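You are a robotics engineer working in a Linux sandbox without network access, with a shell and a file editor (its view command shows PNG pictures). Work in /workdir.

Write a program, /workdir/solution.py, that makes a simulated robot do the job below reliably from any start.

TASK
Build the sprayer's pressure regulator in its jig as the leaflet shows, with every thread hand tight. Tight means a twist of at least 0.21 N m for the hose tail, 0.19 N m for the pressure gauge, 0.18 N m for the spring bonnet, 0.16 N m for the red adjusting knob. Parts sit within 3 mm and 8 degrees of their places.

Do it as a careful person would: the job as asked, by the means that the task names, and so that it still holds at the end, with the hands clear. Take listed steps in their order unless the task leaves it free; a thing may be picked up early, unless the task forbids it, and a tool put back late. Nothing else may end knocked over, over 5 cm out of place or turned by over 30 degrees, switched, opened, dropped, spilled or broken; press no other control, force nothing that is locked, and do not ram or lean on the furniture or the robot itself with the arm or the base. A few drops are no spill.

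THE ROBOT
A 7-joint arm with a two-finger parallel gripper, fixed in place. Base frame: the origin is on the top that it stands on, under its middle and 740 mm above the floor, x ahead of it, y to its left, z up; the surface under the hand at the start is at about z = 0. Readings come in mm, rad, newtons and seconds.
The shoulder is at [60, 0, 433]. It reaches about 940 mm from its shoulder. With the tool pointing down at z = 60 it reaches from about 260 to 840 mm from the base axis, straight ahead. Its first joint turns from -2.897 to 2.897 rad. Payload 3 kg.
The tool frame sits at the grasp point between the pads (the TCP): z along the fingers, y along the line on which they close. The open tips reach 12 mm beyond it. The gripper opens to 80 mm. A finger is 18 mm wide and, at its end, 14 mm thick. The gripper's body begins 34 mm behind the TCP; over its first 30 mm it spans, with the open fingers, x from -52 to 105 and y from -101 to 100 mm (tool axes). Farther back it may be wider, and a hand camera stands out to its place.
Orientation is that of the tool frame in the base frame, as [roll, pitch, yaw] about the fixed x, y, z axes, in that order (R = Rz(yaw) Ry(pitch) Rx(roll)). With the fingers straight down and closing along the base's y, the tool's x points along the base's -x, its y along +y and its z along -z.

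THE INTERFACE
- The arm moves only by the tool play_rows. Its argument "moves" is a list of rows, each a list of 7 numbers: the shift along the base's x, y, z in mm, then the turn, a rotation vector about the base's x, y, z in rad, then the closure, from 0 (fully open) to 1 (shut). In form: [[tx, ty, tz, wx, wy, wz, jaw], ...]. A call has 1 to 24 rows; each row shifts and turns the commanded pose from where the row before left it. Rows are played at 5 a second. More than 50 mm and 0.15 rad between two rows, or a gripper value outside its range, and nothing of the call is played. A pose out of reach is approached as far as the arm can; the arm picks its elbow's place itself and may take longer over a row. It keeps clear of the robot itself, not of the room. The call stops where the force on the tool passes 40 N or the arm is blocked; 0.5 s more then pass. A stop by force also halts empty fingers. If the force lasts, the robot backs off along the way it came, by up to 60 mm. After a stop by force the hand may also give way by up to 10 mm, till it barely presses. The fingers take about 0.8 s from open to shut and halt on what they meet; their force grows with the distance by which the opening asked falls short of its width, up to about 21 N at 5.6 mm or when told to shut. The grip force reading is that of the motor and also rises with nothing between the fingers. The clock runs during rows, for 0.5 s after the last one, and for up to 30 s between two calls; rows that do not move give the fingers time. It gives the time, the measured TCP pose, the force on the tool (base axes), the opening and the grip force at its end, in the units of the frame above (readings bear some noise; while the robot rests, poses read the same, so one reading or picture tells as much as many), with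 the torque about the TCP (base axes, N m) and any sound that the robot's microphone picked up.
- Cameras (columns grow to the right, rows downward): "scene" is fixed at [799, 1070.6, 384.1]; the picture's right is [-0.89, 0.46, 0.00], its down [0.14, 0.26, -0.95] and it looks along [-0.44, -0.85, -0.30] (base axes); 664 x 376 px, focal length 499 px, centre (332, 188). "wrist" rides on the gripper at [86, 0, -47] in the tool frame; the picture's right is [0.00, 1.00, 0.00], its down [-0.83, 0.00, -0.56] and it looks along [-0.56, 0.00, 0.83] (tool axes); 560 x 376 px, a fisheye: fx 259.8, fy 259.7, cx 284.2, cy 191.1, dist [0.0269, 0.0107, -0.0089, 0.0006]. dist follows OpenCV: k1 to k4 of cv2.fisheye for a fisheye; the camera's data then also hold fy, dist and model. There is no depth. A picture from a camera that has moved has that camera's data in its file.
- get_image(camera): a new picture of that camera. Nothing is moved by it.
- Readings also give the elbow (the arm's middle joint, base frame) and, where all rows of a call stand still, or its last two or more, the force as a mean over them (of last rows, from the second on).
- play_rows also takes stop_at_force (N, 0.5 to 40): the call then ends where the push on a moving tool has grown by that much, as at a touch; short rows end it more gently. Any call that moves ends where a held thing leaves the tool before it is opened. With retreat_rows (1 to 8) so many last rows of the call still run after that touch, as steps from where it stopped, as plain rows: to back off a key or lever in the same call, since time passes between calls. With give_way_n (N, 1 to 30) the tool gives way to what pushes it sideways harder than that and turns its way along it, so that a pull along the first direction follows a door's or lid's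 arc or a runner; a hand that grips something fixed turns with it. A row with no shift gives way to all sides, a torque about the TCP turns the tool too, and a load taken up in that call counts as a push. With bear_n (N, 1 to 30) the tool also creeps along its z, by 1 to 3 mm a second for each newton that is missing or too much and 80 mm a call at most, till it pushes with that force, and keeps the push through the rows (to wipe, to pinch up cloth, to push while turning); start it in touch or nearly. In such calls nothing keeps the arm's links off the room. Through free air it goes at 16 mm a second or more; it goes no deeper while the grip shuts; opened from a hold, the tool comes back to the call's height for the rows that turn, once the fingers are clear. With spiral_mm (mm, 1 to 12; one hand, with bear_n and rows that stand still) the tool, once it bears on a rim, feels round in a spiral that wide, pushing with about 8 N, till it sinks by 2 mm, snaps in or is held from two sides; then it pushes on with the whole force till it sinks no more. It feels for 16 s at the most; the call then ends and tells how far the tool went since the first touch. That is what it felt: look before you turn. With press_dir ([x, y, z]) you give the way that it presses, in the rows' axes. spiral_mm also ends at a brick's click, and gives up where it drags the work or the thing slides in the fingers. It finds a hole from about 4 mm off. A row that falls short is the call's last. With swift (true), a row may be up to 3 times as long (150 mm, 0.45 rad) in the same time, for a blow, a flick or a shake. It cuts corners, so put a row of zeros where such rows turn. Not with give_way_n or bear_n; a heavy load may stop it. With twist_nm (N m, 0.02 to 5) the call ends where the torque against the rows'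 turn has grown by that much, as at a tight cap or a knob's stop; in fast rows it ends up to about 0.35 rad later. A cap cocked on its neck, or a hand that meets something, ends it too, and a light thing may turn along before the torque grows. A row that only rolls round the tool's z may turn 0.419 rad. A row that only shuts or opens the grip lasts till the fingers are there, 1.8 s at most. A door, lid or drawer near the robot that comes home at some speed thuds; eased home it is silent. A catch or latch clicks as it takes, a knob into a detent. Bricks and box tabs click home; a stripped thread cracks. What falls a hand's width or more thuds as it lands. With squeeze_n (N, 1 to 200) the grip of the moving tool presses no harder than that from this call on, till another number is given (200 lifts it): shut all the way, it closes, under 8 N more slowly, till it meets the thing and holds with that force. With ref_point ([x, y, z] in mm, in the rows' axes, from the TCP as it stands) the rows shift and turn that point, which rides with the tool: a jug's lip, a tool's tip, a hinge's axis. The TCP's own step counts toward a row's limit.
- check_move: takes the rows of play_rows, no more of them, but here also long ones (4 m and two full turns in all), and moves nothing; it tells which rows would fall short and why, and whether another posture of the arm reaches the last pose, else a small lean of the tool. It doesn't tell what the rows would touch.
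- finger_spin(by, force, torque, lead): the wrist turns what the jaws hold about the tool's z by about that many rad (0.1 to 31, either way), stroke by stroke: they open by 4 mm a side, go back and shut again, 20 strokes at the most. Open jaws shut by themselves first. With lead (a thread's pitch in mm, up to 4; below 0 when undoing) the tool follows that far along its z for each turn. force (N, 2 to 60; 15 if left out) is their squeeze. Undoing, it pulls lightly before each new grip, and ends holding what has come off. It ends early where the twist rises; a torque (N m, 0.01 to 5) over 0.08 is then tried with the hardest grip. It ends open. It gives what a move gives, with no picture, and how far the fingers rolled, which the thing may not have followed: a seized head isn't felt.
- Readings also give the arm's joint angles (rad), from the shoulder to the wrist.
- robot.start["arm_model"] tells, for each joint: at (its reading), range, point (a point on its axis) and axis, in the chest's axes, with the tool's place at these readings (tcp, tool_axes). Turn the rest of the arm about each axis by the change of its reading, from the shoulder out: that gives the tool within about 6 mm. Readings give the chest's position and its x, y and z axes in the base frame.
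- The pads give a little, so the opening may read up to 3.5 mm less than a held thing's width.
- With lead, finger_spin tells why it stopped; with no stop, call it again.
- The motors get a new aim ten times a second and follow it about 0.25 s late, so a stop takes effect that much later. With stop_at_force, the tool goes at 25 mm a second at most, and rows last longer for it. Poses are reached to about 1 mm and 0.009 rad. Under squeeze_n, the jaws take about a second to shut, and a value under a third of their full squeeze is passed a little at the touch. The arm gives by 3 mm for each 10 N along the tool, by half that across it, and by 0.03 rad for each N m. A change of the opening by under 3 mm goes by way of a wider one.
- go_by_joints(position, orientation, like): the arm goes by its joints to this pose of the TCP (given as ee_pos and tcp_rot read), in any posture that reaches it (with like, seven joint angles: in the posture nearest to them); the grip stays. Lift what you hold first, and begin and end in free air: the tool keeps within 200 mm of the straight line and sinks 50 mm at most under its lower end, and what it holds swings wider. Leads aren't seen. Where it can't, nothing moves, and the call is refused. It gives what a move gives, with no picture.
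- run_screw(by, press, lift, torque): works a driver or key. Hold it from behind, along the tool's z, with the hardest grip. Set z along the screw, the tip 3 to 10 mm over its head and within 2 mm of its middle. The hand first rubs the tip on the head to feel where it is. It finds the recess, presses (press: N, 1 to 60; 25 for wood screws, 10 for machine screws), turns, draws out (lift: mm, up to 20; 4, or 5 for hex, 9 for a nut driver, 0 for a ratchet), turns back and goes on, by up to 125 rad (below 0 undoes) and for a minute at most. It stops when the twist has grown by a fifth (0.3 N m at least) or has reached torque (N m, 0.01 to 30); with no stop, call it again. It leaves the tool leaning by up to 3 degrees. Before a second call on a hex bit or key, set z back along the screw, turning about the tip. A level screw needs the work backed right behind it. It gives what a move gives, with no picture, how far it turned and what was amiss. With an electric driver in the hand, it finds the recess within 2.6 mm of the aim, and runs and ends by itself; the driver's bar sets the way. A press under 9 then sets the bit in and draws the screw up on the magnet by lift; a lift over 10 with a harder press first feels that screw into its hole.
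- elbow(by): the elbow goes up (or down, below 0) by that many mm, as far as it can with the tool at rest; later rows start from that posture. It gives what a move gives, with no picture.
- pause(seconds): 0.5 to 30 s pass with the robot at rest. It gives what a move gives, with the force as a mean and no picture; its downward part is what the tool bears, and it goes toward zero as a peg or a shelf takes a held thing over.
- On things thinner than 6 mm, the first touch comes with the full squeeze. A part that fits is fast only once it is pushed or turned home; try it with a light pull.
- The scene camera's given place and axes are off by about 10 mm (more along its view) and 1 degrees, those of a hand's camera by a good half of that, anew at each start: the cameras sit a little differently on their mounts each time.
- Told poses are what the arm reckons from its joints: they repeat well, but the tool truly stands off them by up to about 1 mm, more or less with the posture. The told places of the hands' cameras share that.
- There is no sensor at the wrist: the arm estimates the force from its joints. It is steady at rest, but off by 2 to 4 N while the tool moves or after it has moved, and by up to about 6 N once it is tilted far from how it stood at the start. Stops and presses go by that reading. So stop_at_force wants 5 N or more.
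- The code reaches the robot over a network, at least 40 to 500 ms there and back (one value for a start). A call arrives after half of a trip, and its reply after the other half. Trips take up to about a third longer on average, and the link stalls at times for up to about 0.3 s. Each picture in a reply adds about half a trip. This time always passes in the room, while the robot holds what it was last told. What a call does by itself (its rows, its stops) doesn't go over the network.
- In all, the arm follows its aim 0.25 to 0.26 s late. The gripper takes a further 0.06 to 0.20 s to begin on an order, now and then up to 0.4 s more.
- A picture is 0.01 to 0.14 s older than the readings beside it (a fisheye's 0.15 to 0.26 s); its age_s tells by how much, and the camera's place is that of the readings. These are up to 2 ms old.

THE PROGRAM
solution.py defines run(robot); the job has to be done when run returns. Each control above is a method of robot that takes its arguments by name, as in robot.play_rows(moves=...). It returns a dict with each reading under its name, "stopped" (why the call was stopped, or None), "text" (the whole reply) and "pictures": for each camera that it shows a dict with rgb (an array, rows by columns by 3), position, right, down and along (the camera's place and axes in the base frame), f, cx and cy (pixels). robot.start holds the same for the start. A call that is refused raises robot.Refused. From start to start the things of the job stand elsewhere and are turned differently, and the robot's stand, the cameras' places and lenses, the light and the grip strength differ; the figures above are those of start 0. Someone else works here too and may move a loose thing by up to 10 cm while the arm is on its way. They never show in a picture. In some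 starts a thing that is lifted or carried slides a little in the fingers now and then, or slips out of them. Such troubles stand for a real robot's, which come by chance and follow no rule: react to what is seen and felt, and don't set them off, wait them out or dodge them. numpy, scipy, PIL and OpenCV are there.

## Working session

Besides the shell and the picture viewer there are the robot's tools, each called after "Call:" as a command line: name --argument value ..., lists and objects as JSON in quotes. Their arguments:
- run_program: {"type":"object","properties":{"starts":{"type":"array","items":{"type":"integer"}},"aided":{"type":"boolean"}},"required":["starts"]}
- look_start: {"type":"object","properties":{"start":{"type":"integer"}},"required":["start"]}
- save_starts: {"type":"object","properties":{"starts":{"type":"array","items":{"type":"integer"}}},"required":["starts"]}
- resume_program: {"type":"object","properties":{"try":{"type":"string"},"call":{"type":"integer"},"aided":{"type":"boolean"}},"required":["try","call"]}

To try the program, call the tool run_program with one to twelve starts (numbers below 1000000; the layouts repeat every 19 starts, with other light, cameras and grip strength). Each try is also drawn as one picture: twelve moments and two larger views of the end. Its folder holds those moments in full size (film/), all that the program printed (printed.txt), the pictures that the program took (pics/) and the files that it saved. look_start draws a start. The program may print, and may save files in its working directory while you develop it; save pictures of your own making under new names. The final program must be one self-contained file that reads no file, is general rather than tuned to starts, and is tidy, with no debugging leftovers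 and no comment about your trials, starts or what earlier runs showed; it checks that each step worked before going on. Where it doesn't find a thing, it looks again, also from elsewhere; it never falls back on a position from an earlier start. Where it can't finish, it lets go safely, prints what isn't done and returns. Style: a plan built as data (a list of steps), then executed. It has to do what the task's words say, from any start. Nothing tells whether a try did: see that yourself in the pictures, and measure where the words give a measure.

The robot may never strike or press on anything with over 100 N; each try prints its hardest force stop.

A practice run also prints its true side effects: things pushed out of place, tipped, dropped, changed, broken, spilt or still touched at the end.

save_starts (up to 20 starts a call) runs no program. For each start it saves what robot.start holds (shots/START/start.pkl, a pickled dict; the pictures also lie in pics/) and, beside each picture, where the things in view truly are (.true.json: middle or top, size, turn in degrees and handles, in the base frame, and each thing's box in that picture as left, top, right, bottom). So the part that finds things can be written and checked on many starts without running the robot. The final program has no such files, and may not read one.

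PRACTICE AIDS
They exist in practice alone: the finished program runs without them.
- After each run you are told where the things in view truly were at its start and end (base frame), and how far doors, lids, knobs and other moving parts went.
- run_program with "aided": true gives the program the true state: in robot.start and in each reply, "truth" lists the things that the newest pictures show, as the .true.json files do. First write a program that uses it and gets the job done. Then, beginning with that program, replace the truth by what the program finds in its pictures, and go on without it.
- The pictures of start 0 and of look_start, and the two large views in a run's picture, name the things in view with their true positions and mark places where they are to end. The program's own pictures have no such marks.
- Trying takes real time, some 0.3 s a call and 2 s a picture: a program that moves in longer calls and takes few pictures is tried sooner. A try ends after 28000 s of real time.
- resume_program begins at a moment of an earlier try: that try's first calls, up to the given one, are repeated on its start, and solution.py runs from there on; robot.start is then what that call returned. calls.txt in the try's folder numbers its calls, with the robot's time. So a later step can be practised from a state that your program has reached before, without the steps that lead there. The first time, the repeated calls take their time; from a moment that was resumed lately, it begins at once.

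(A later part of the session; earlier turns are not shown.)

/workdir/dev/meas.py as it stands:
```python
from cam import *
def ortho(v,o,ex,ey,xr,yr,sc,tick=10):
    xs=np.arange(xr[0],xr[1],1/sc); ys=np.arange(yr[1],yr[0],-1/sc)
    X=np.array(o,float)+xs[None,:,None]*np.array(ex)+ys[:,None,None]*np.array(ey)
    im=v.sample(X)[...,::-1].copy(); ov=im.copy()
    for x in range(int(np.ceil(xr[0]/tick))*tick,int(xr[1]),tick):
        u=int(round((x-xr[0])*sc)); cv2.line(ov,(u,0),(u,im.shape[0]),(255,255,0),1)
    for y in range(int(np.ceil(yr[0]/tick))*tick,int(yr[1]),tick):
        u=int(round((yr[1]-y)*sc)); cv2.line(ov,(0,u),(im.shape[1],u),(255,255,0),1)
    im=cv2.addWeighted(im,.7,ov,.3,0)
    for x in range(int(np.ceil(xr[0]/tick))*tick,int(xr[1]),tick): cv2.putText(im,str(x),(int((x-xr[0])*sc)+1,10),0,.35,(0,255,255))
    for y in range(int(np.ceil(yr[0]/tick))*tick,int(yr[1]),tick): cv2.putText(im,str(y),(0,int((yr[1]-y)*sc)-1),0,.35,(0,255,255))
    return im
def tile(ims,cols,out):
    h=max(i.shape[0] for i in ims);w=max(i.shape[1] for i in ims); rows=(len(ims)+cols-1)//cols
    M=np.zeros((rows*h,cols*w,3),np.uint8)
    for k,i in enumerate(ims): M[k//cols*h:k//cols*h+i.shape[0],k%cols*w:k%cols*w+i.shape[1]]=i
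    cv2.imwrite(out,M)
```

```bash
cd /workdir/dev; cat p4_plan.py
```

```text
# ---------------------------------------------------------------- planning

@lru_cache(maxsize=None)
def hand_cloud(narrowest, widest, coarse=False):
    """Points on the hand while its fingers go between two openings, and the room that each needs."""
    fingers = [(np.minimum(a[0], b[0]), np.maximum(a[1], b[1]))
               for a, b in zip(finger_boxes(narrowest), finger_boxes(widest + 3))]
    groups = [(fingers[:2], 3.5, 0.6), (fingers[2:], 5, 1.3), (HAND, 9, 2.5), (WRIST, 20, 5)]
    clouds = [(box_skin(*box, 999 if coarse else pitch), room) for boxes, pitch, room in groups for box in boxes]
    return np.concatenate([cloud for cloud, _ in clouds]), np.concatenate([[room] * len(c) for c, room in clouds])


@dataclass(eq=False)
class Grip:
    tool: Pose  # in the part's frame
    width: float
    opening: float


@dataclass
class Transfer:
    part: str
    grip: Grip
    start: Pose
    goal: Pose
    step: Step = None  # set where the goal is the part's place in the regulator


class Planner:
    """Chooses grips, places and ways that keep the hand clear of everything on the bench."""

    YAWS = np.arange(24) * np.pi / 12

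    def __init__(self, bench, kinematics):
        self.bench, self.kinematics = bench, kinematics

    def arm_room(self, joints, without=()):
        """How far the wrist's and the forearm's housings are from the things on the bench."""
        _, points, axes = self.kinematics.forward(joints)
        centres = np.array([points[5], points[5] + 50 * axes[5], points[5] - 50 * axes[5], points[3:5].mean(0)])
        return self.bench.distance(centres, without, 90).min() - 62

    def viewpoint(self, point, yaw, pitch, distance):
        """A free pose of the tool that points at the point, as near to the wish as can be, or None."""
        across = np.cross(UP, heading(bearing(point - SHOULDER)))
        options = product((0, 0.3, -0.3, 0.6, -0.6, 0.9, -0.9), (0, 0.25, -0.25, 0.5, -0.5), (0, 35, 80, 140))
        for turn, lean, back in sorted(options, key=lambda o: abs(o[0]) + 1.3 * abs(o[1]) + o[2] / 80):
            rot = rotm(lean * across) @ rotm((yaw + turn) * UP) @ rotm([0, pitch, 0]) @ TOOL_DOWN
            tool = Pose(point - rot[:, 2] * (distance + back), rot)
            if self.bench.distance(tool(hand_cloud(80, 80)[0])).min() > 18 and self.reaches(tool):
                return tool
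        return None

    def reaches(self, tool, without=()):
        joints = self.kinematics.posture(tool)
        return joints is not None and self.arm_room(joints, without) > 0

    def routes(self, start, goal, cloud, without):
        """Yields the clear ways between two postures as lists of postures, the lowest first."""
        def survey(joints):
            points = self.kinematics.forward(joints)[0](cloud)
            return points, min(self.bench.distance(points, without).min(), self.arm_room(joints, without) + 15)

        def clear(a, b):
            count = int(np.abs(b - a) @ [30, 30, 20, 25, 12, 12, 6]) + 3
            for points, room in map(survey, np.linspace(a, b, count)[1:]):
                if room < min(15, *(spare - 1 + 0.1 * np.abs(points - end).max() for end, spare in ends)):
                    return False
            return True

        ends, middle, raised = [survey(start), survey(goal)], (start + goal) / 2, self.kinematics.raised
        if clear(start, goal):
            yield [goal]
        home = self.kinematics.posture(self.home())
        home[6] = middle[6]
        for height in (35, 70, 120, 190):
            first, last = raised(start, height), raised(goal, height)
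            for way in ([raised(middle, height)], [first], [last], [first, last], [first, home, last]):
                if all(clear(a, b) for a, b in zip([start, *way], [*way, goal])):
                    yield [*way, goal]

    def home(self):
        spot = self.bench.board([0, -60, 260])
        return Pose(spot, rotm(bearing(spot) * UP) @ TOOL_DOWN)

    def grips(self, name, tilt):
        """Yields the grips on a part of this tilt that close level, each with a cost."""
        shape, upright = self.bench.shapes[name], tilt < 0.01
        for rank, (low, high, width, best) in enumerate(GRIP_BANDS[name]):
            band = np.outer(np.arange(low + 0.25, high, 0.5), UP)
            points, room = hand_cloud(width + 2, width + 2)
            for lean, side in product(np.radians(np.arange(-52, 53, 4)), (0,) if upright else (0, np.pi)):
                rot = rotm([0, lean - tilt, 0]) @ rotm(side * UP) @ TOOL_DOWN
                for rise, depth in product((0, 2, -2, 4, -4, 7, -7, -11, -16, -22), (0, 3.5, 7)):
                    if depth and abs(rot[2, 2]) > 0.9:
                        continue
                    tool = Pose((best + rise) * UP - depth * rot[:, 2], rot)
                    overlap = 0.5 * (box_distance(tool.local(band), (-8.5, -1, -10), (8.5, 1, 11.5)) < 0).sum()
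                    if overlap >= 4.5 and (shape.distance(tool(points)) > room).all():
                        cost = rank + 0.1 * max(0, min(12, high - low) - overlap) + 0.04 * depth + abs(lean)
                        cost += 0.06 * abs(rise) * upright + 0.3 * (upright and lean != 0)
                        yield cost, Grip(tool, width, width + 12)
                        yield cost + 0.5, Grip(tool, width, width + 6)

    def strain(self, pose, grip, without, limit):
        """The cost of bringing the hand down to a part's pose; infinite where it passes the limit."""
        tool, cost = pose @ grip.tool, 0
        for coarse, height in ((True, 0), (False, 0), (False, 15), (False, 30), (False, HOVER)):
            points, room = hand_cloud(grip.width, grip.opening, coarse)
            ease = (self.bench.distance(tool(points) + height * UP, without) / room).min()
            cost = max(cost, 0.3 * max(0, 3.5 - ease) ** 2)
            if ease < 1 or cost >= limit:
                return np.inf
        above = self.kinematics.posture(tool.moved(HOVER * UP))
        below = None if above is None else self.kinematics.solve(tool, above)
        return np.inf if below is None or self.arm_room(below, without) < 0 else cost

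    def transfer(self, name, pose, goals, without=()):
        """The easiest transfer of a part from its pose to one of the (cost, pose) goals, or None."""
        without, best, least = [name, *without], None, 99
        level = abs(pose.axis[2]) > 0.99
        tilt = round(pose.tilt / np.pi) * np.pi if level else pose.tilt
        middle = self.bench.shapes[name].middle
        turns = [rotm(yaw * UP) @ rotm([0, tilt, 0]) for yaw in (self.YAWS if level else [bearing(pose.axis)])]
        starts = [(0, Pose(pose(middle) - rot @ middle, rot)) for rot in turns]
        goals = sorted(goals, key=lambda goal: goal[0])
        for cost, grip in sorted(self.grips(name, tilt), key=lambda option: option[0]):
            ends = []
            for options in (starts, goals):
                spare, end = least - cost - 0.05, None
                for extra, option in options:
                    if extra < spare - 0.02:
                        extra += self.strain(option, grip, without, spare - extra - 0.02)
                        spare, end = (extra, option) if extra < spare else (spare, end)
                if end is None:
                    break
                cost += spare
                ends.append(end)
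            else:
                best, least = Transfer(name, grip, *ends), cost
        return best

    def free_spots(self, name):
        """A few roomy places on the board within easy reach."""
        bench = self.bench
        local = grid(np.arange(-280, 281, 20), np.arange(-110, 91, 20), [BOARD[1][2]])
        spots = bench.board(local)
        rooms = [box_distance(local, *JIG) + 10, *(2.2 * box_distance(local, *holder) for holder in HOLDERS)]
        rooms += [bench.shapes[other].distance(pose.local(spots)) for other, pose in bench.parts.items() if other != name]
        away = np.linalg.norm(spots - bench.centre(name), axis=1)
        score = np.minimum(np.min(rooms, axis=0), 110) - 0.04 * away - 40 * (away < 60)
        score -= 0.5 * np.maximum(np.abs(np.linalg.norm(spots, axis=1) - 530) - 110, 0)
        for _ in range(4):
            spot = spots[score.argmax()]
            score[np.linalg.norm(spots - spot, axis=1) < 80] = -999
            yield spot

    def to_seat(self, step, pose, without=()):
        seat = self.bench.seat(step)
        goals = [(0.04 * early, Pose(seat + early * UP, rotm(yaw * UP)))
                 for early in {0, step.early} for yaw in self.YAWS + bearing(seat)]
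        transfer = self.transfer(step.part, pose, goals, without)
        return transfer and replace(transfer, step=step)

    def to_feet(self, name, pose, without=()):
        shape, tilts = self.bench.shapes[name], {SELF_RIGHTING.get(name, 0) * k for k in (0, 0.5, 1)}
        goals = [(0.2 * rank + 2 * tilt, shape.laid(spot, tilt, yaw))
                 for rank, spot in enumerate(self.free_spots(name)) for tilt in tilts for yaw in self.YAWS[::2]]
        return self.transfer(name, pose, goals, without)

    def to_side(self, name, pose, without=()):
        """Lays the part down with its top pointing away from the robot, where the hand can lean over it."""
        shape, goals = self.bench.shapes[name], []
        hand = [rotm([0, lean, 0]) @ rotm(side * UP) @ TOOL_DOWN for lean, side in ((0.3, np.pi), (0.6, 0))]
        for rank, spot in enumerate(self.free_spots(name)):
            for yaw in self.YAWS[::2]:
                start = Pose(spot + 22 * UP, rotm(yaw * UP))
                cost = 0.2 * rank + sum(self.strain(start, Grip(Pose(rot=rot), 20, 60), [name], 9) for rot in hand)
                goals += [(cost + abs(tilt - 1.57), shape.laid(spot, tilt, yaw)) for tilt in (1.1, 1.57, 1.75, 1.95)]
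        return self.transfer(name, pose, goals, without)

    def spin_grip(self, step, without=()):
        """The pose from which the hand can turn the set part all the way round, or None."""
        _, _, width, height = GRIP_BANDS[step.part][0]
        seat, (points, room) = self.bench.seat(step), hand_cloud(width + 20, width + 20)
        tool = Pose(seat + height * UP, rotm((bearing(seat) + 1.5) * UP) @ TOOL_DOWN)
        lowest = tool.moved((step.tight - step.rests) * UP)
        fixed = [step.part, *without, *self.bench.fitted]
        clear = all((self.bench.part_distance(lowest.turned(yaw * UP, seat)(points), fixed) > room).all()
                    for yaw in self.YAWS)
        return tool if clear else None

    def advance(self, step, without):
        """A transfer that brings the step's part to its place or nearer to upright, or None."""
        name, pose = step.part, self.bench.parts[step.part]
        if step.twist and not self.spin_grip(step, without):
            return None
        ways = [partial(self.to_seat, step), partial(self.to_feet, name), partial(self.to_side, name)]
        if pose.tilt < 0.15:
            del ways[2]
        elif name in SELF_RIGHTING:
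            ways[:2] = ways[1::-1]
        else:
            del ways[1]
        return next(filter(None, (way(pose, without) for way in ways)), None)

    def next_transfer(self, step):
        """What to move next for this step: its part, or else a loose part that is in the way."""
        bench = self.bench
        sites = np.array([bench.centre(step.part), bench.seat(step)])
        others = sorted((name for name in bench.loose() if name != step.part),
                        key=lambda name: np.linalg.norm(sites - bench.centre(name), axis=1).min())
        for count in range(min(len(others), 4) + 1):
            transfer = self.advance(step, others[:count])
            if transfer and not count:
                return transfer
            for name in others[:count][::-1] if transfer else ():
                pose = bench.parts[name]
                aside = self.to_feet(name, pose) if pose.tilt < 0.15 else self.to_side(name, pose)
                if aside:
                    return aside
        raise Trouble(f"there is no room to take the {step.part}")
```

```bash
cd /workdir/dev; cat p5_job.py; cat dbg.py
```

```text
# ---------------------------------------------------------------- the job

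class Job:
    """Carries out the plan's steps and checks each of them."""

    # Poses of the tool over the board, with x pointing away from the robot: x, y, z, yaw, pitch.
    OVERVIEW = [(-170, -70, 200, 1.25, 0.25), (20, -70, 200, 1.25, 0), (210, -70, 200, 1.25, 0.25),
                (220, 0, 200, 0, 0.3), (210, 40, 200, -1.25, 0.25), (20, 40, 200, -1.25, 0.4),
                (-170, 40, 200, -1.25, 0.25), (-110, -30, 200, 0, 0.35)]
    BODY_VIEWS = [(0, -10, 110, yaw, 0) for yaw in (-1.25, 0, 1.25)]
    OUTSKIRTS = [(-260, 60, 170, 2.8, 0.2), (-260, -130, 170, -1.9, 0.2), (-100, -200, 170, -1.5, 0.3),
                 (100, -200, 170, -1.5, 0.3), (280, -170, 170, -0.6, 0.2), (300, 70, 170, 0.3, 0.2),
                 (130, 110, 150, 1.5, 0.5), (-90, 110, 150, 1.5, 0.5)]

    def __init__(self, robot):
        self.robot, self.arm, self.mount = robot, Arm(robot), Mount()
        self.bench = Bench(Pose())
        self.planner = Planner(self.bench, Kinematics(robot.start))
        self.views = []
        self.holding = self.held = None

    # Moving

    def travel(self, tool):
        """Takes the hand, with what it holds, to a pose by a clear way."""
        arm, kinematics = self.arm, self.planner.kinematics
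        goal, cloud = kinematics.posture(tool), hand_cloud(round(arm.width), round(arm.width))[0]
        if self.holding:
            cloud = np.r_[cloud, self.held(self.bench.shapes[self.holding].rim)]
        for route in () if goal is None else self.planner.routes(arm.joints, goal, cloud, [self.holding]):
            for leg, joints in enumerate(route):
                try:
                    arm.swing(tool if joints is goal else kinematics.forward(joints)[0], joints)
                except self.robot.Refused as refusal:
                    if leg:
                        raise Trouble("the arm refused a move") from refusal
                    break
                self.check_progress()
            else:
                arm.rest()
                return
        raise Trouble("there is no clear way for the arm")

    def check_progress(self):
        """Raises Trouble where the part has left the fingers or the last move was stopped."""
        self.check_held()
        if self.arm.stopped:
            raise Trouble(f"the arm was stopped: {self.arm.stopped}")

    def check_held(self):
        if self.holding and (self.arm.width < 4 or "left the" in str(self.arm.stopped)):
            name, self.holding, under = self.holding, None, self.arm.pose.pos
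            self.bench.parts[name] = Pose([*under[:2], self.bench.floor(under)])
            raise Trouble(f"the {name} slipped out of the fingers")

    def rise(self, height=HOVER):
        self.arm.line(self.arm.pose.moved(height * UP), 10)

    def release(self, opening):
        self.bench.parts[self.holding] = self.arm.pose @ self.held
        self.holding = None
        self.arm.open_to(opening)
        self.rise()
        self.arm.open_to(80)

    def let_go(self):
        """Sets down what the hand holds and takes the hand up and clear."""
        arm = self.arm
        if self.holding:
            self.rise(30)
            pose = arm.pose @ self.held
            lowest = pose(self.bench.shapes[self.holding].rim)[:, 2].min()
            grip = Grip(self.held.inverse(), round(arm.width), round(arm.width) + 10)
            goals = [pose.moved(spot - [*pose.pos[:2], lowest]) for spot in self.planner.free_spots(self.holding)]
            goal = min(goals, key=lambda option: self.planner.strain(option, grip, [self.holding], 9))
            with suppress(Trouble):
                self.travel((goal @ grip.tool).moved(HOVER * UP))
        if self.holding:
            arm.line(arm.pose.moved(-arm.pose.pos[2] * UP), 3, stop_at_force=6)
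            self.release(arm.width + 10)
        elif arm.closure:
            arm.open_to(arm.width + 8)
            self.rise()
            arm.open_to(80)

    def withdraw(self):
        try:
            self.travel(self.planner.home())
        except Trouble:
            self.rise(100)

    # Looking

    def snap(self):
        picture = self.robot.get_image(camera="wrist")["pictures"]["wrist"]
        return View(picture, self.mount, self.arm.pose, self.arm.width)

    def tour(self, wishes):
        """Takes a picture from near each wished viewpoint that the arm gets to."""
        self.views = []
        for tool in filter(None, (self.planner.viewpoint(*wish) for wish in wishes)):
            with suppress(Trouble):
                self.travel(tool)
                self.views.append(self.snap())
                self.views[-1].learn_backdrop(self.bench)
        return self.views

    def scan(self, stations):
        board = self.bench.board
        out = np.sign(board.rot[:, 0] @ board.pos)
        return self.tour((board([out * x, y, z]), bearing(out * board.rot[:, 0]) + out * yaw, pitch, 0)
                         for x, y, z, yaw, pitch in stations)

    def look_round(self, place, distance=70):
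        turns = (-1.3, 0.7, 2.7) if self.arm.joints[6] > -0.7 else (2.7, 0.7, -1.3)
        return self.tour((place, bearing(place - SHOULDER) + turn, 0.1, distance) for turn in turns)

    def find_board(self):
        """Spots the board from where the hand stands, with the wrist turned if need be."""
        pictures, arm = self.robot.start["pictures"], self.arm
        views = [View(pictures["wrist"], self.mount, arm.pose, arm.width)]
        score, self.bench.board = spot_board(views)
        for turn in (1.3, 1.3, 1.3):
            if score < 1.2:
                arm.line(arm.pose.turned(turn * UP, arm.pose.pos), 20)
                views.append(self.snap())
                score, self.bench.board = spot_board([*views, View(pictures["scene"], Mount())])
        if score < 0.8:
            raise Trouble("the board is not in sight")
        return views

    def survey(self):
        """Calibrates the camera and finds the body, the leaflet and the parts."""
        bench, first = self.bench, self.find_board()
        for _ in range(3):
            views = self.scan(self.OVERVIEW)
            bench.board = spot_board(first + views)[1]
            close = self.scan(self.BODY_VIEWS)
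            views += close
            spots = calibrate(first + views, self.mount)
            bench.board = spot_board(views)[1]
            if close and bench.measure_board(close) > 0.4:
                break
        else:
            raise Trouble("the regulator's body was not found")
        bench.measure_leaflet(spots)
        for view in views:
            view.learn_backdrop(bench)
        for alike in ([BONNET], [GAUGE], [KNOB], [TAIL], [SPRING], [STRAINER], [POPPET], [RING, BUTTON]):
            bench.parts.update({name: found.pose for name, found in bench.search(alike, views).items()})

    def leads(self, name):
        """Yields places where a part may be, from ever wider searches."""
        bench = self.bench
        last = bench.centre(name)
        yield last
        for look in (partial(self.look_round, last, 170), partial(self.scan, self.OVERVIEW + self.BODY_VIEWS),
                     partial(self.scan, self.OUTSKIRTS)):
            views = look()
            sightings = [bench.identify(name, place, views) for place in bench.likely_places(name, views, 6)]
            for sighting in sorted(sightings, reverse=True)[:2]:
                if sighting.rating > LIKELY:
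                    bench.parts[name] = sighting.pose
                    yield bench.centre(name)

    def locate(self, name):
        """Looks closely at a loose part, and searches for it if it is not where it was."""
        for place in self.leads(name):
            views = self.look_round(place)
            sighting = len(views) > 1 and self.bench.identify(name, place, views, 24)
            if sighting and sighting.rating > SURE:
                self.bench.parts[name] = sighting.pose
                self.bench.follow_neighbours(name, views)
                return
        raise Lost(f"the {name} is nowhere to be seen")

    def inspect(self, step, height):
        """Looks at the step's place; returns the height of the part's foot if it stands there, else None."""
        bench, name = self.bench, step.part
        seat = Pose(bench.board([*step.port, height]))
        bench.parts[name] = seat
        views = self.look_round(seat(UP * bench.shapes[name].height), 55)
        if len(views) < 2:
            raise Trouble(f"the {name} cannot be inspected")
        sighting = max(bench.rate(name, seat.moved(rise * UP), views, SEATED) for rise in (0, 3, 7, 12))
        x, y, z = bench.board.local(sighting.pose.pos)
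        if sighting.rating > LIKELY:
            bench.parts[name] = sighting.pose
            if np.hypot(x - step.port[0], y - step.port[1]) < 2.8 and sighting.pose.tilt < 0.13:
                return z
        return None

    def seen_in_hand(self):
        """The held part's pose in the tool's frame, as a picture shows it."""
        view, shape = self.snap(), self.bench.shapes[self.holding]
        x, y, z = view.tool.rot.T
        slack = [np.r_[5 * x, 0, 0, 0], np.r_[0.7 * y, 0, 0, 0], np.r_[5 * z, 0, 0, 0], np.r_[0, 0, 0, 0.15 * y]]
        shifts = [0 * x, 4 * x, -4 * x, 4 * z, 8 * z, -4 * z]
        fits = [fit_edges(shape, (view.tool @ self.held).moved(shift), [view], slack) for shift in shifts]
        return view.tool.inverse() @ fit_edges(shape, max(fits, key=lambda fit: fit[1])[0], [view], slack)[0]

    # Handling

    def pick(self, transfer):
        """Takes the part up; returns how the first picture shows it in the hand."""
        arm, name, grip = self.arm, transfer.part, transfer.grip
        tool = transfer.start @ grip.tool
        self.travel(tool.moved(HOVER * UP))
        view = self.snap()
        view.learn_backdrop(self.bench)
        now, middle = self.bench.rate(name, transfer.start, [view], STANDING), self.bench.shapes[name].middle
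        if now.rating < LIKELY or np.linalg.norm(now.pose(middle) - transfer.start(middle)) > 3.5:
            raise Trouble(f"the {name} is no longer where it was")
        arm.open_to(grip.opening)
        arm.settle(tool.moved(HOVER * UP))
        arm.line(tool, 5, stop_at_force=8)
        if np.linalg.norm(arm.pose.pos - tool.pos) > 3:
            raise Trouble(f"the hand did not get down to the {name}")
        if not arm.stopped:
            arm.settle(tool)
        arm.open_to(0)
        if abs(arm.width - grip.width + 1) > 3.5:
            raise Trouble(f"the fingers missed the {name}")
        self.holding, self.held = name, arm.pose.inverse() @ transfer.start
        self.held.pos[1] = 0
        seen = self.seen_in_hand()
        self.rise()
        self.check_progress()
        return seen

    def follow_slide(self, before):
        """Corrects the held pose by as much as the part has slid since an earlier picture."""
        now, rim = self.seen_in_hand(), self.bench.shapes[self.holding].rim
        sights = [unit(pose(rim) - CAMERA_MOUNT) for pose in (before, now)]
        if np.linalg.norm(sights[1] - sights[0], axis=1).mean() > 0.006:
            self.held = now @ before.inverse() @ self.held

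    def insert(self, step, goal):
        """Lowers the held part into its place, feeling for the hole if it meets the rim."""
        arm, seat = self.arm, self.bench.seat(step)

        def height():
            return arm.pose(self.held.pos)[2] - seat[2]

        arm.line(goal.moved(-3 * UP) @ self.held.inverse(), 2, stop_at_force=6)
        enough = goal.pos[2] - seat[2] + 1.5
        if height() > enough:
            arm.rest(8, bear_n=8, spiral_mm=4, press_dir=[0, 0, -1])
        self.check_held()
        if height() > enough:
            raise Trouble(f"the {step.part} did not go in")

    def carry_out(self, transfer):
        """Moves a part as planned."""
        arm, goal = self.arm, transfer.goal
        seen = self.pick(transfer)
        self.travel(goal.moved(HOVER * UP + 8 * UP * (transfer.part == BONNET)) @ self.held.inverse())
        self.follow_slide(seen)
        height = max(arm.pose(self.held.pos)[2] - goal.pos[2], HOVER)
        arm.settle(goal.moved(height * UP) @ self.held.inverse())
        self.check_progress()
        if transfer.step:
            self.insert(transfer.step, goal)
        else:
            arm.line(goal.moved(-1.5 * UP) @ self.held.inverse(), 3, stop_at_force=5)
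            self.check_held()
        self.release(transfer.grip.opening)

    def bring(self, step):
        """Gets the step's part into its place, however it lies; returns the height of its foot."""
        self.locate(step.part)
        transfer = self.planner.next_transfer(step)
        self.carry_out(transfer)
        return self.inspect(step, step.rests) if transfer.step else None

    def tighten(self, step, height):
        """Screws the set part home; tells whether the twist rose as it should."""
        arm, width = self.arm, GRIP_BANDS[step.part][0][2]
        tool = self.planner.spin_grip(step, self.bench.parts).moved((height - step.rests) * UP)
        self.travel(tool.moved(HOVER * UP))
        arm.open_to(width + 14)
        arm.line(tool, 5, stop_at_force=8)
        self.check_progress()
        arm.settle(tool)
        tight = any(arm.spin(25, step.twist + TWIST_RESERVE) for _ in range(3))
        self.rise()
        arm.open_to(80)
        return tight

    def fit(self, step):
        """Does one step of the plan, and tries again where something goes amiss."""
        height, tight = None, not step.twist
        for _ in range(14):
            try:
                if height is None or height > step.rests + 2.5:
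                    height = self.bring(step)
                elif not tight:
                    tight = self.tighten(step, height)
                    height = self.inspect(step, step.tight)
                    tight = tight and height is not None and height < step.tight + 2
                else:
                    self.bench.fitted.append(step.part)
                    return
            except Lost:
                raise
            except Trouble as trouble:
                print(f"Trying again, as {trouble}.")
                self.let_go()
        raise Trouble(f"the {step.part} could not be fitted")


def run(robot):
    job = Job(robot)
    try:
        job.survey()
        for step in PLAN:
            job.fit(step)
            print(f"The {step.part} is fitted.")
    except (Trouble, robot.Refused) as trouble:
        job.let_go()
        left = [step.part for step in PLAN if step.part not in job.bench.fitted]
        print(f"Stopped, as {trouble}. Not fitted: {', '.join(left)}.")
    job.withdraw()


# ---- debugging hooks
import pickle, time, traceback, atexit
np.set_printoptions(precision=2, suppress=True, linewidth=200)
LOG = []; TRUTH = {}; JOB = []
_SKIP = ('time_s','ee_pos','tcp_rot','wrist_force','wrist_torque','width','gripper_force','joint angles','elbow','chest position','chest axes',"joints allow a turn about the tool's z of",'mean force')
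class Spy:
    def __init__(s, r): s.r = r; s.start = r.start; s.Refused = r.Refused; s.n = 0; s.t = 0
    def __getattr__(s, name):
        def call(**kw):
            s.n += 1
            try: o = getattr(s.r, name)(**kw)
            except s.Refused as e: print('   #%d %s REFUSED %s' % (s.n, name, e)); raise
            for t in o.get('truth') or []: TRUTH[t['name']] = t
            if 'ee_pos' in o:
                s.t = o['time_s']; extra = [l[:130] for l in o['text'].split('\n') if l.split(':')[0] not in _SKIP and not l.startswith('stops so far')]
                if name == 'go_by_joints':
                    d = np.abs(np.subtract(o['joint angles'], kw['like'])).max()
                    if d > .12: extra.append('POSTURE off %.2f' % d)
                if extra: print('   #%d %s t=%.0f' % (s.n, name, s.t), o['ee_pos'], 'F', o['wrist_force'], 'w', o['width'], ' | '.join(extra))
            return o
        return call
def terr(b, name, pose):
    t = TRUTH.get(name); c = pose(b.shapes[name].middle)
    return 'at %s tilt %.0f' % (b.board.local(c).round(1), np.degrees(pose.tilt)) + (' (err %s true tilt %d)' % ((c - t['centre']).round(1), t['tilt']) if t else '')
def hook(cls, name, after):
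    f = getattr(cls, name)
    def g(self, *a, **k):
        t0 = time.time(); r = f(self, *a, **k); m = after(self, r, *a)
        if m: print('#%d t=%.0f v%d %s %s [%.0fs]' % (JOB[0].robot.n, JOB[0].robot.t, len(LOG), name, m, time.time() - t0), flush=True)
        return r
    setattr(cls, name, g)
def pp(p): return p and (p.pos, p.rot)
def _snap(self):
    pic = self.robot.get_image(camera="wrist")["pictures"]["wrist"]; b = self.bench
    e = dict(pic=pic, p=self.arm.pose.pos, R=self.arm.pose.rot, w=self.arm.width, q=self.arm.joints, n=self.robot.n, truth=dict(TRUTH), holding=self.holding, held=pp(self.held), parts={n: pp(p) for n, p in b.parts.items()}, fitted=list(b.fitted), board=pp(b.board), leaflet=b.leaflet, mount=(pp(self.mount.error), self.mount.bias))
    LOG.append(1); pickle.dump(e, open('log.pkl', 'ab'))
    return View(pic, self.mount, self.arm.pose, self.arm.width)
Job.snap = _snap
_ln = lambda p: np.degrees(np.arcsin(p.rot[2, 0]))
hook(Job, 'survey', lambda s, r: ''.join('\n    %s %s' % (n, terr(s.bench, n, p)) for n, p in s.bench.parts.items()))
hook(Bench, 'measure_board', lambda s, r, v: '%.2f %s' % (r, s.board.pos))
hook(Bench, 'identify', lambda s, r, n, p, v, tries=8: tries > 8 and '%s %.2f %s' % (n, r.rating, terr(s, n, r.pose)))
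hook(Bench, 'rate', lambda s, r, n, p, v, slack: (slack is SEATED or (len(v) == 1 and traceback.extract_stack()[-3].name == 'pick')) and '%s %.2f %s' % (n, r.rating, terr(s, n, r.pose)))
hook(Planner, 'next_transfer', lambda s, t, step: '%s%s tilt %.0f>%.0f lean %.0f>%.0f w %.0f/%.0f tcp %s to %s' % (t.part, '' if t.step else '*', np.degrees(t.start.tilt), np.degrees(t.goal.tilt), _ln(t.start @ t.grip.tool), _ln(t.goal @ t.grip.tool), t.grip.width, t.grip.opening, t.grip.tool.pos, s.bench.board.local(t.goal.pos).round()))
hook(Job, 'seen_in_hand', lambda s, r: 'w %.1f d %s %s' % (s.arm.width, s.held.step_to(r) * [1, 1, 1, 57, 57, 57], terr(s.bench, s.holding, s.arm.pose @ s.held)))
hook(Job, 'insert', lambda s, r, step, goal: 'foot %s' % s.bench.board.local(s.arm.pose(s.held.pos)))
hook(Job, 'inspect', lambda s, r, step, h: '%s %s (want %s)' % (step.part, r, h))
_init = Job.__init__
def _i(self, robot): JOB.append(self); _init(self, robot)
Job.__init__ = _i
_run = run
def run(robot):
    t0 = time.time(); spy = Spy(robot)
    try: _run(spy)
    except Exception: print(traceback.format_exc())
    print('END real %.0f cpu %.0f sim %.0f pics %d' % (time.time() - t0, time.process_time(), spy.t, len(LOG)))
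```

```bash
cd /workdir/dev; cat ld.py t6.py t7.py t8.py
```

```text
import pickle,glob,numpy as np,cv2,time,sys
from meas import tile
import sol
from sol import *
np.set_printoptions(precision=2,suppress=True,linewidth=200)
LAY=pickle.load(open('layouts.pkl','rb')); CAL=pickle.load(open('cal.pkl','rb'))
FILES={int(f.split('start')[1].split('/')[0]):f for f in sorted(glob.glob('../runs/007_*/e.pkl')+glob.glob('../runs/009_*/e.pkl'))}
def load(st):
    S=pickle.load(open(FILES[st],'rb')); c=CAL[st]; m=Mount(); m.error=Pose(c[0],c[1]); m.bias=c[2]
    B=Bench(Pose(c[3],c[4])); B.leaflet=c[5]; V=[]
    T={n:dict(t) for n,t in LAY[S[0]['layout']].items()}
    for s in S:
        v=View(s['pic'],m,Pose(s['p'],s['R']),s['w']); v.tag=s['tag']
        for t in s['truth']: T[t['name']]=t
        v.T=dict(T); V.append(v)
    return B,V
def tpose(B,t):
    sh=B.shapes[t['name']]; p=np.array(t['centre'],float); p[2]=B.floor(p); return Pose(p)
def draw(v,sh,pose,size=220,edges=True,rad=None):
    c=v.project(pose(sh.middle)); r=(rad or sh.reach*1.15)/np.linalg.norm(pose(sh.middle)-v.pose.pos)*265; k=size/2/r
    M=np.array([[k,0,size/2-k*c[0]],[0,k,size/2-k*c[1]]]); im=cv2.warpAffine(v.rgb[...,::-1],M,(size,size),flags=cv2.INTER_CUBIC)
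    im=np.clip(im*1.3,0,255).astype(np.uint8)
    if edges:
        P,_,w=sh.seen_edges(pose.local(v.pose.pos))
        for u,ww in zip(v.project(pose(P))@M[:,:2].T+M[:,2],w): cv2.circle(im,tuple(np.round(u*4).astype(int)),3,(255,0,255) if ww>.5 else (0,255,255),-1,cv2.LINE_AA,2)
    return im[::-1,::-1].copy()
def log(run):
    f=open(glob.glob('../runs/%s*/log.pkl'%run if '_' not in run else '../runs/%s/log.pkl'%run)[0],'rb'); L=[]
    while True:
        try: L.append(pickle.load(f))
        except EOFError: return L
_B=[]
def state(e,learn=True):
    if not _B: _B.append(Bench(Pose()))
    B=_B[0]; B.board=Pose(*e['board']); B.leaflet=e['leaflet']; B.parts={n:Pose(*p) for n,p in e['parts'].items()}; B.fitted=e['fitted']
    m=Mount(); m.error=Pose(*e['mount'][0]); m.bias=e['mount'][1]; v=View(e['pic'],m,Pose(e['p'],e['R']),e['w'])
    if learn: v.learn_backdrop(B)
    return B,v
from ld import *
GT=pickle.load(open('gt.pkl','rb')); K=Kinematics(pickle.load(open(glob.glob('../shots/*/start.pkl')[0],'rb')))
for st in list(FILES)[int(sys.argv[1])::2]:
    B,V=load(st); B.parts={n:Pose(*GT[st,n]) for n in OUTLINES}; P=Planner(B,K); line=[]
    for s in PLAN:
        for k in range(5):
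            t0=time.time()
            try: t=P.next_transfer(s)
            except Trouble as e: line.append('FAIL '+s.part+' %.0fs'%(time.time()-t0)); break
            a,b=t.start@t.grip.tool,t.goal@t.grip.tool
            ln=lambda p:np.degrees(np.arcsin(p.rot[2,0]))
            c=[P.strain(x,t.grip,[t.part],9) for x in (t.start,t.goal)]
            if not t.step or abs(ln(a))>1 or abs(ln(b))>1 or max(c)>.2 or time.time()-t0>3 or t.grip.opening-t.grip.width<10: line.append('%s%s tilt%.0f>%.0f lean%.0f>%.0f w%.0f/%.0f c%.1f,%.1f %.0fs'%(t.part.split()[-1][:3],'' if t.step else '*',np.degrees(t.start.tilt),np.degrees(t.goal.tilt),ln(a),ln(b),t.grip.width,t.grip.opening,*c,time.time()-t0))
            if t.step: break
            sh=B.shapes[t.part]; c=t.goal(sh.middle); c[2]=B.floor(c)
            B.parts[t.part]=sh.laid(c,0 if t.goal.tilt<.7 else 1.9 if t.part in(TAIL,POPPET) else 1.57,bearing(t.goal.axis))
        B.parts[s.part]=Pose(B.board([*s.port,s.tight or s.rests])); B.fitted.append(s.part)
    print(st,' | '.join(line),flush=True)
from ld import *
rng=np.random.default_rng(0)
def inhand(B,v,name,held):
    sh=B.shapes[name]; x,y,z=v.tool.rot.T
    v.usable=np.pad(np.ones((372,556),np.float32),2)
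    boxes=finger_boxes(v.opening+1.5)
    def hidden(P,eye):
        Q=v.tool.local(P+np.geomspace(1,30,8)[:,None,None]*unit(eye-P))
        return np.min([box_distance(Q,*b).min(0) for b in boxes],0)<0
    sl=np.array([np.r_[x,0,0,0],np.r_[z,0,0,0],np.r_[0,0,0,.03*y],np.r_[y,0,0,0]])
    p=v.tool@held
    stay=fit_edges(sh,p,[v],sl*[[.3],[.3],[.5],[.4]],(1.5,1,.8),hidden=hidden)
    F=[fit_edges(sh,p.moved(k*unit(.48*x+.88*z)),[v],sl*[[S],[S],[S],[.4]],hidden=hidden) for k in (0,2,-2,4,-4,6,-6,9)]
    b=max(F,key=lambda f:f[1]-.01*np.linalg.norm(f[0](sh.middle)-p(sh.middle)))
    return v.tool.inverse()@stay[0],stay[1],v.tool.inverse()@b[0],b[1]
S=1.
for run in sorted(glob.glob('../runs/010_*'))[int(sys.argv[1])::2]:
    L=log(run.split('/')[-1])
    for i,e in enumerate(L):
        if e['holding'] and L[i-1]['holding']:
            B,v=state(e,0); h=Pose(*e['held']); n=e['holding']; s,qs,m,qm=inhand(B,v,n,h); f=lambda a:'%4.1f %4.1f %3.0f'%tuple((h.step_to(a)*[1,1,1,57,57,57])[[0,2,4]])
            out='%s %s p%3.0f stay %.2f [%s] best %+.2f [%s]'%(run[-2:],n.split()[-1][:3],180-np.degrees(h.tilt),qs,f(s),qm-qs,f(m))
            for d in ([0,0,-3],[3,0,0]):
                s,qs,m,qm=inhand(B,v,n,h.moved(d)); out+=' | %+.2f [%s]'%(qm-qs,f(m))
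            print(out)
from ld import *
import re
R={}
for run in sorted(glob.glob('../runs/010_*'))[int(sys.argv[1])::2]:
    L=log(run.split('/')[-1]); done={}
    for l in open(run+'/printed.txt'):
        m=re.match(r'#\d+ t=\d+ v(\d+) identify (.*?) (-?\d\.\d\d) ',l)
        if not m: continue
        k,n=int(m[1]),m[2]; done[n]=done.get(n,0)+1
        if done[n]>1: continue
        V=[state(e)[1] for e in L[k-3:k]]; B=state(L[k-1],0)[0]
        s=B.identify(n,B.centre(n),V); B.parts['x']=s.pose; B.shapes['x']=B.shapes[n]; del B.parts[n]
        P=[p for p in B.likely_places(n,V,12) if sum(v.shows(p) for v in V)>1][:4]
        F=[B.identify(n,p,V,12) for p in P]; f=max(F)
        print(n.split()[-1],run[-2:],'%.2f'%s.rating,'false',' '.join('%.2f'%f.rating for f in sorted(F)[::-1]),B.board.local(f.pose.pos).round(),'%.0f'%np.degrees(f.pose.tilt))
```

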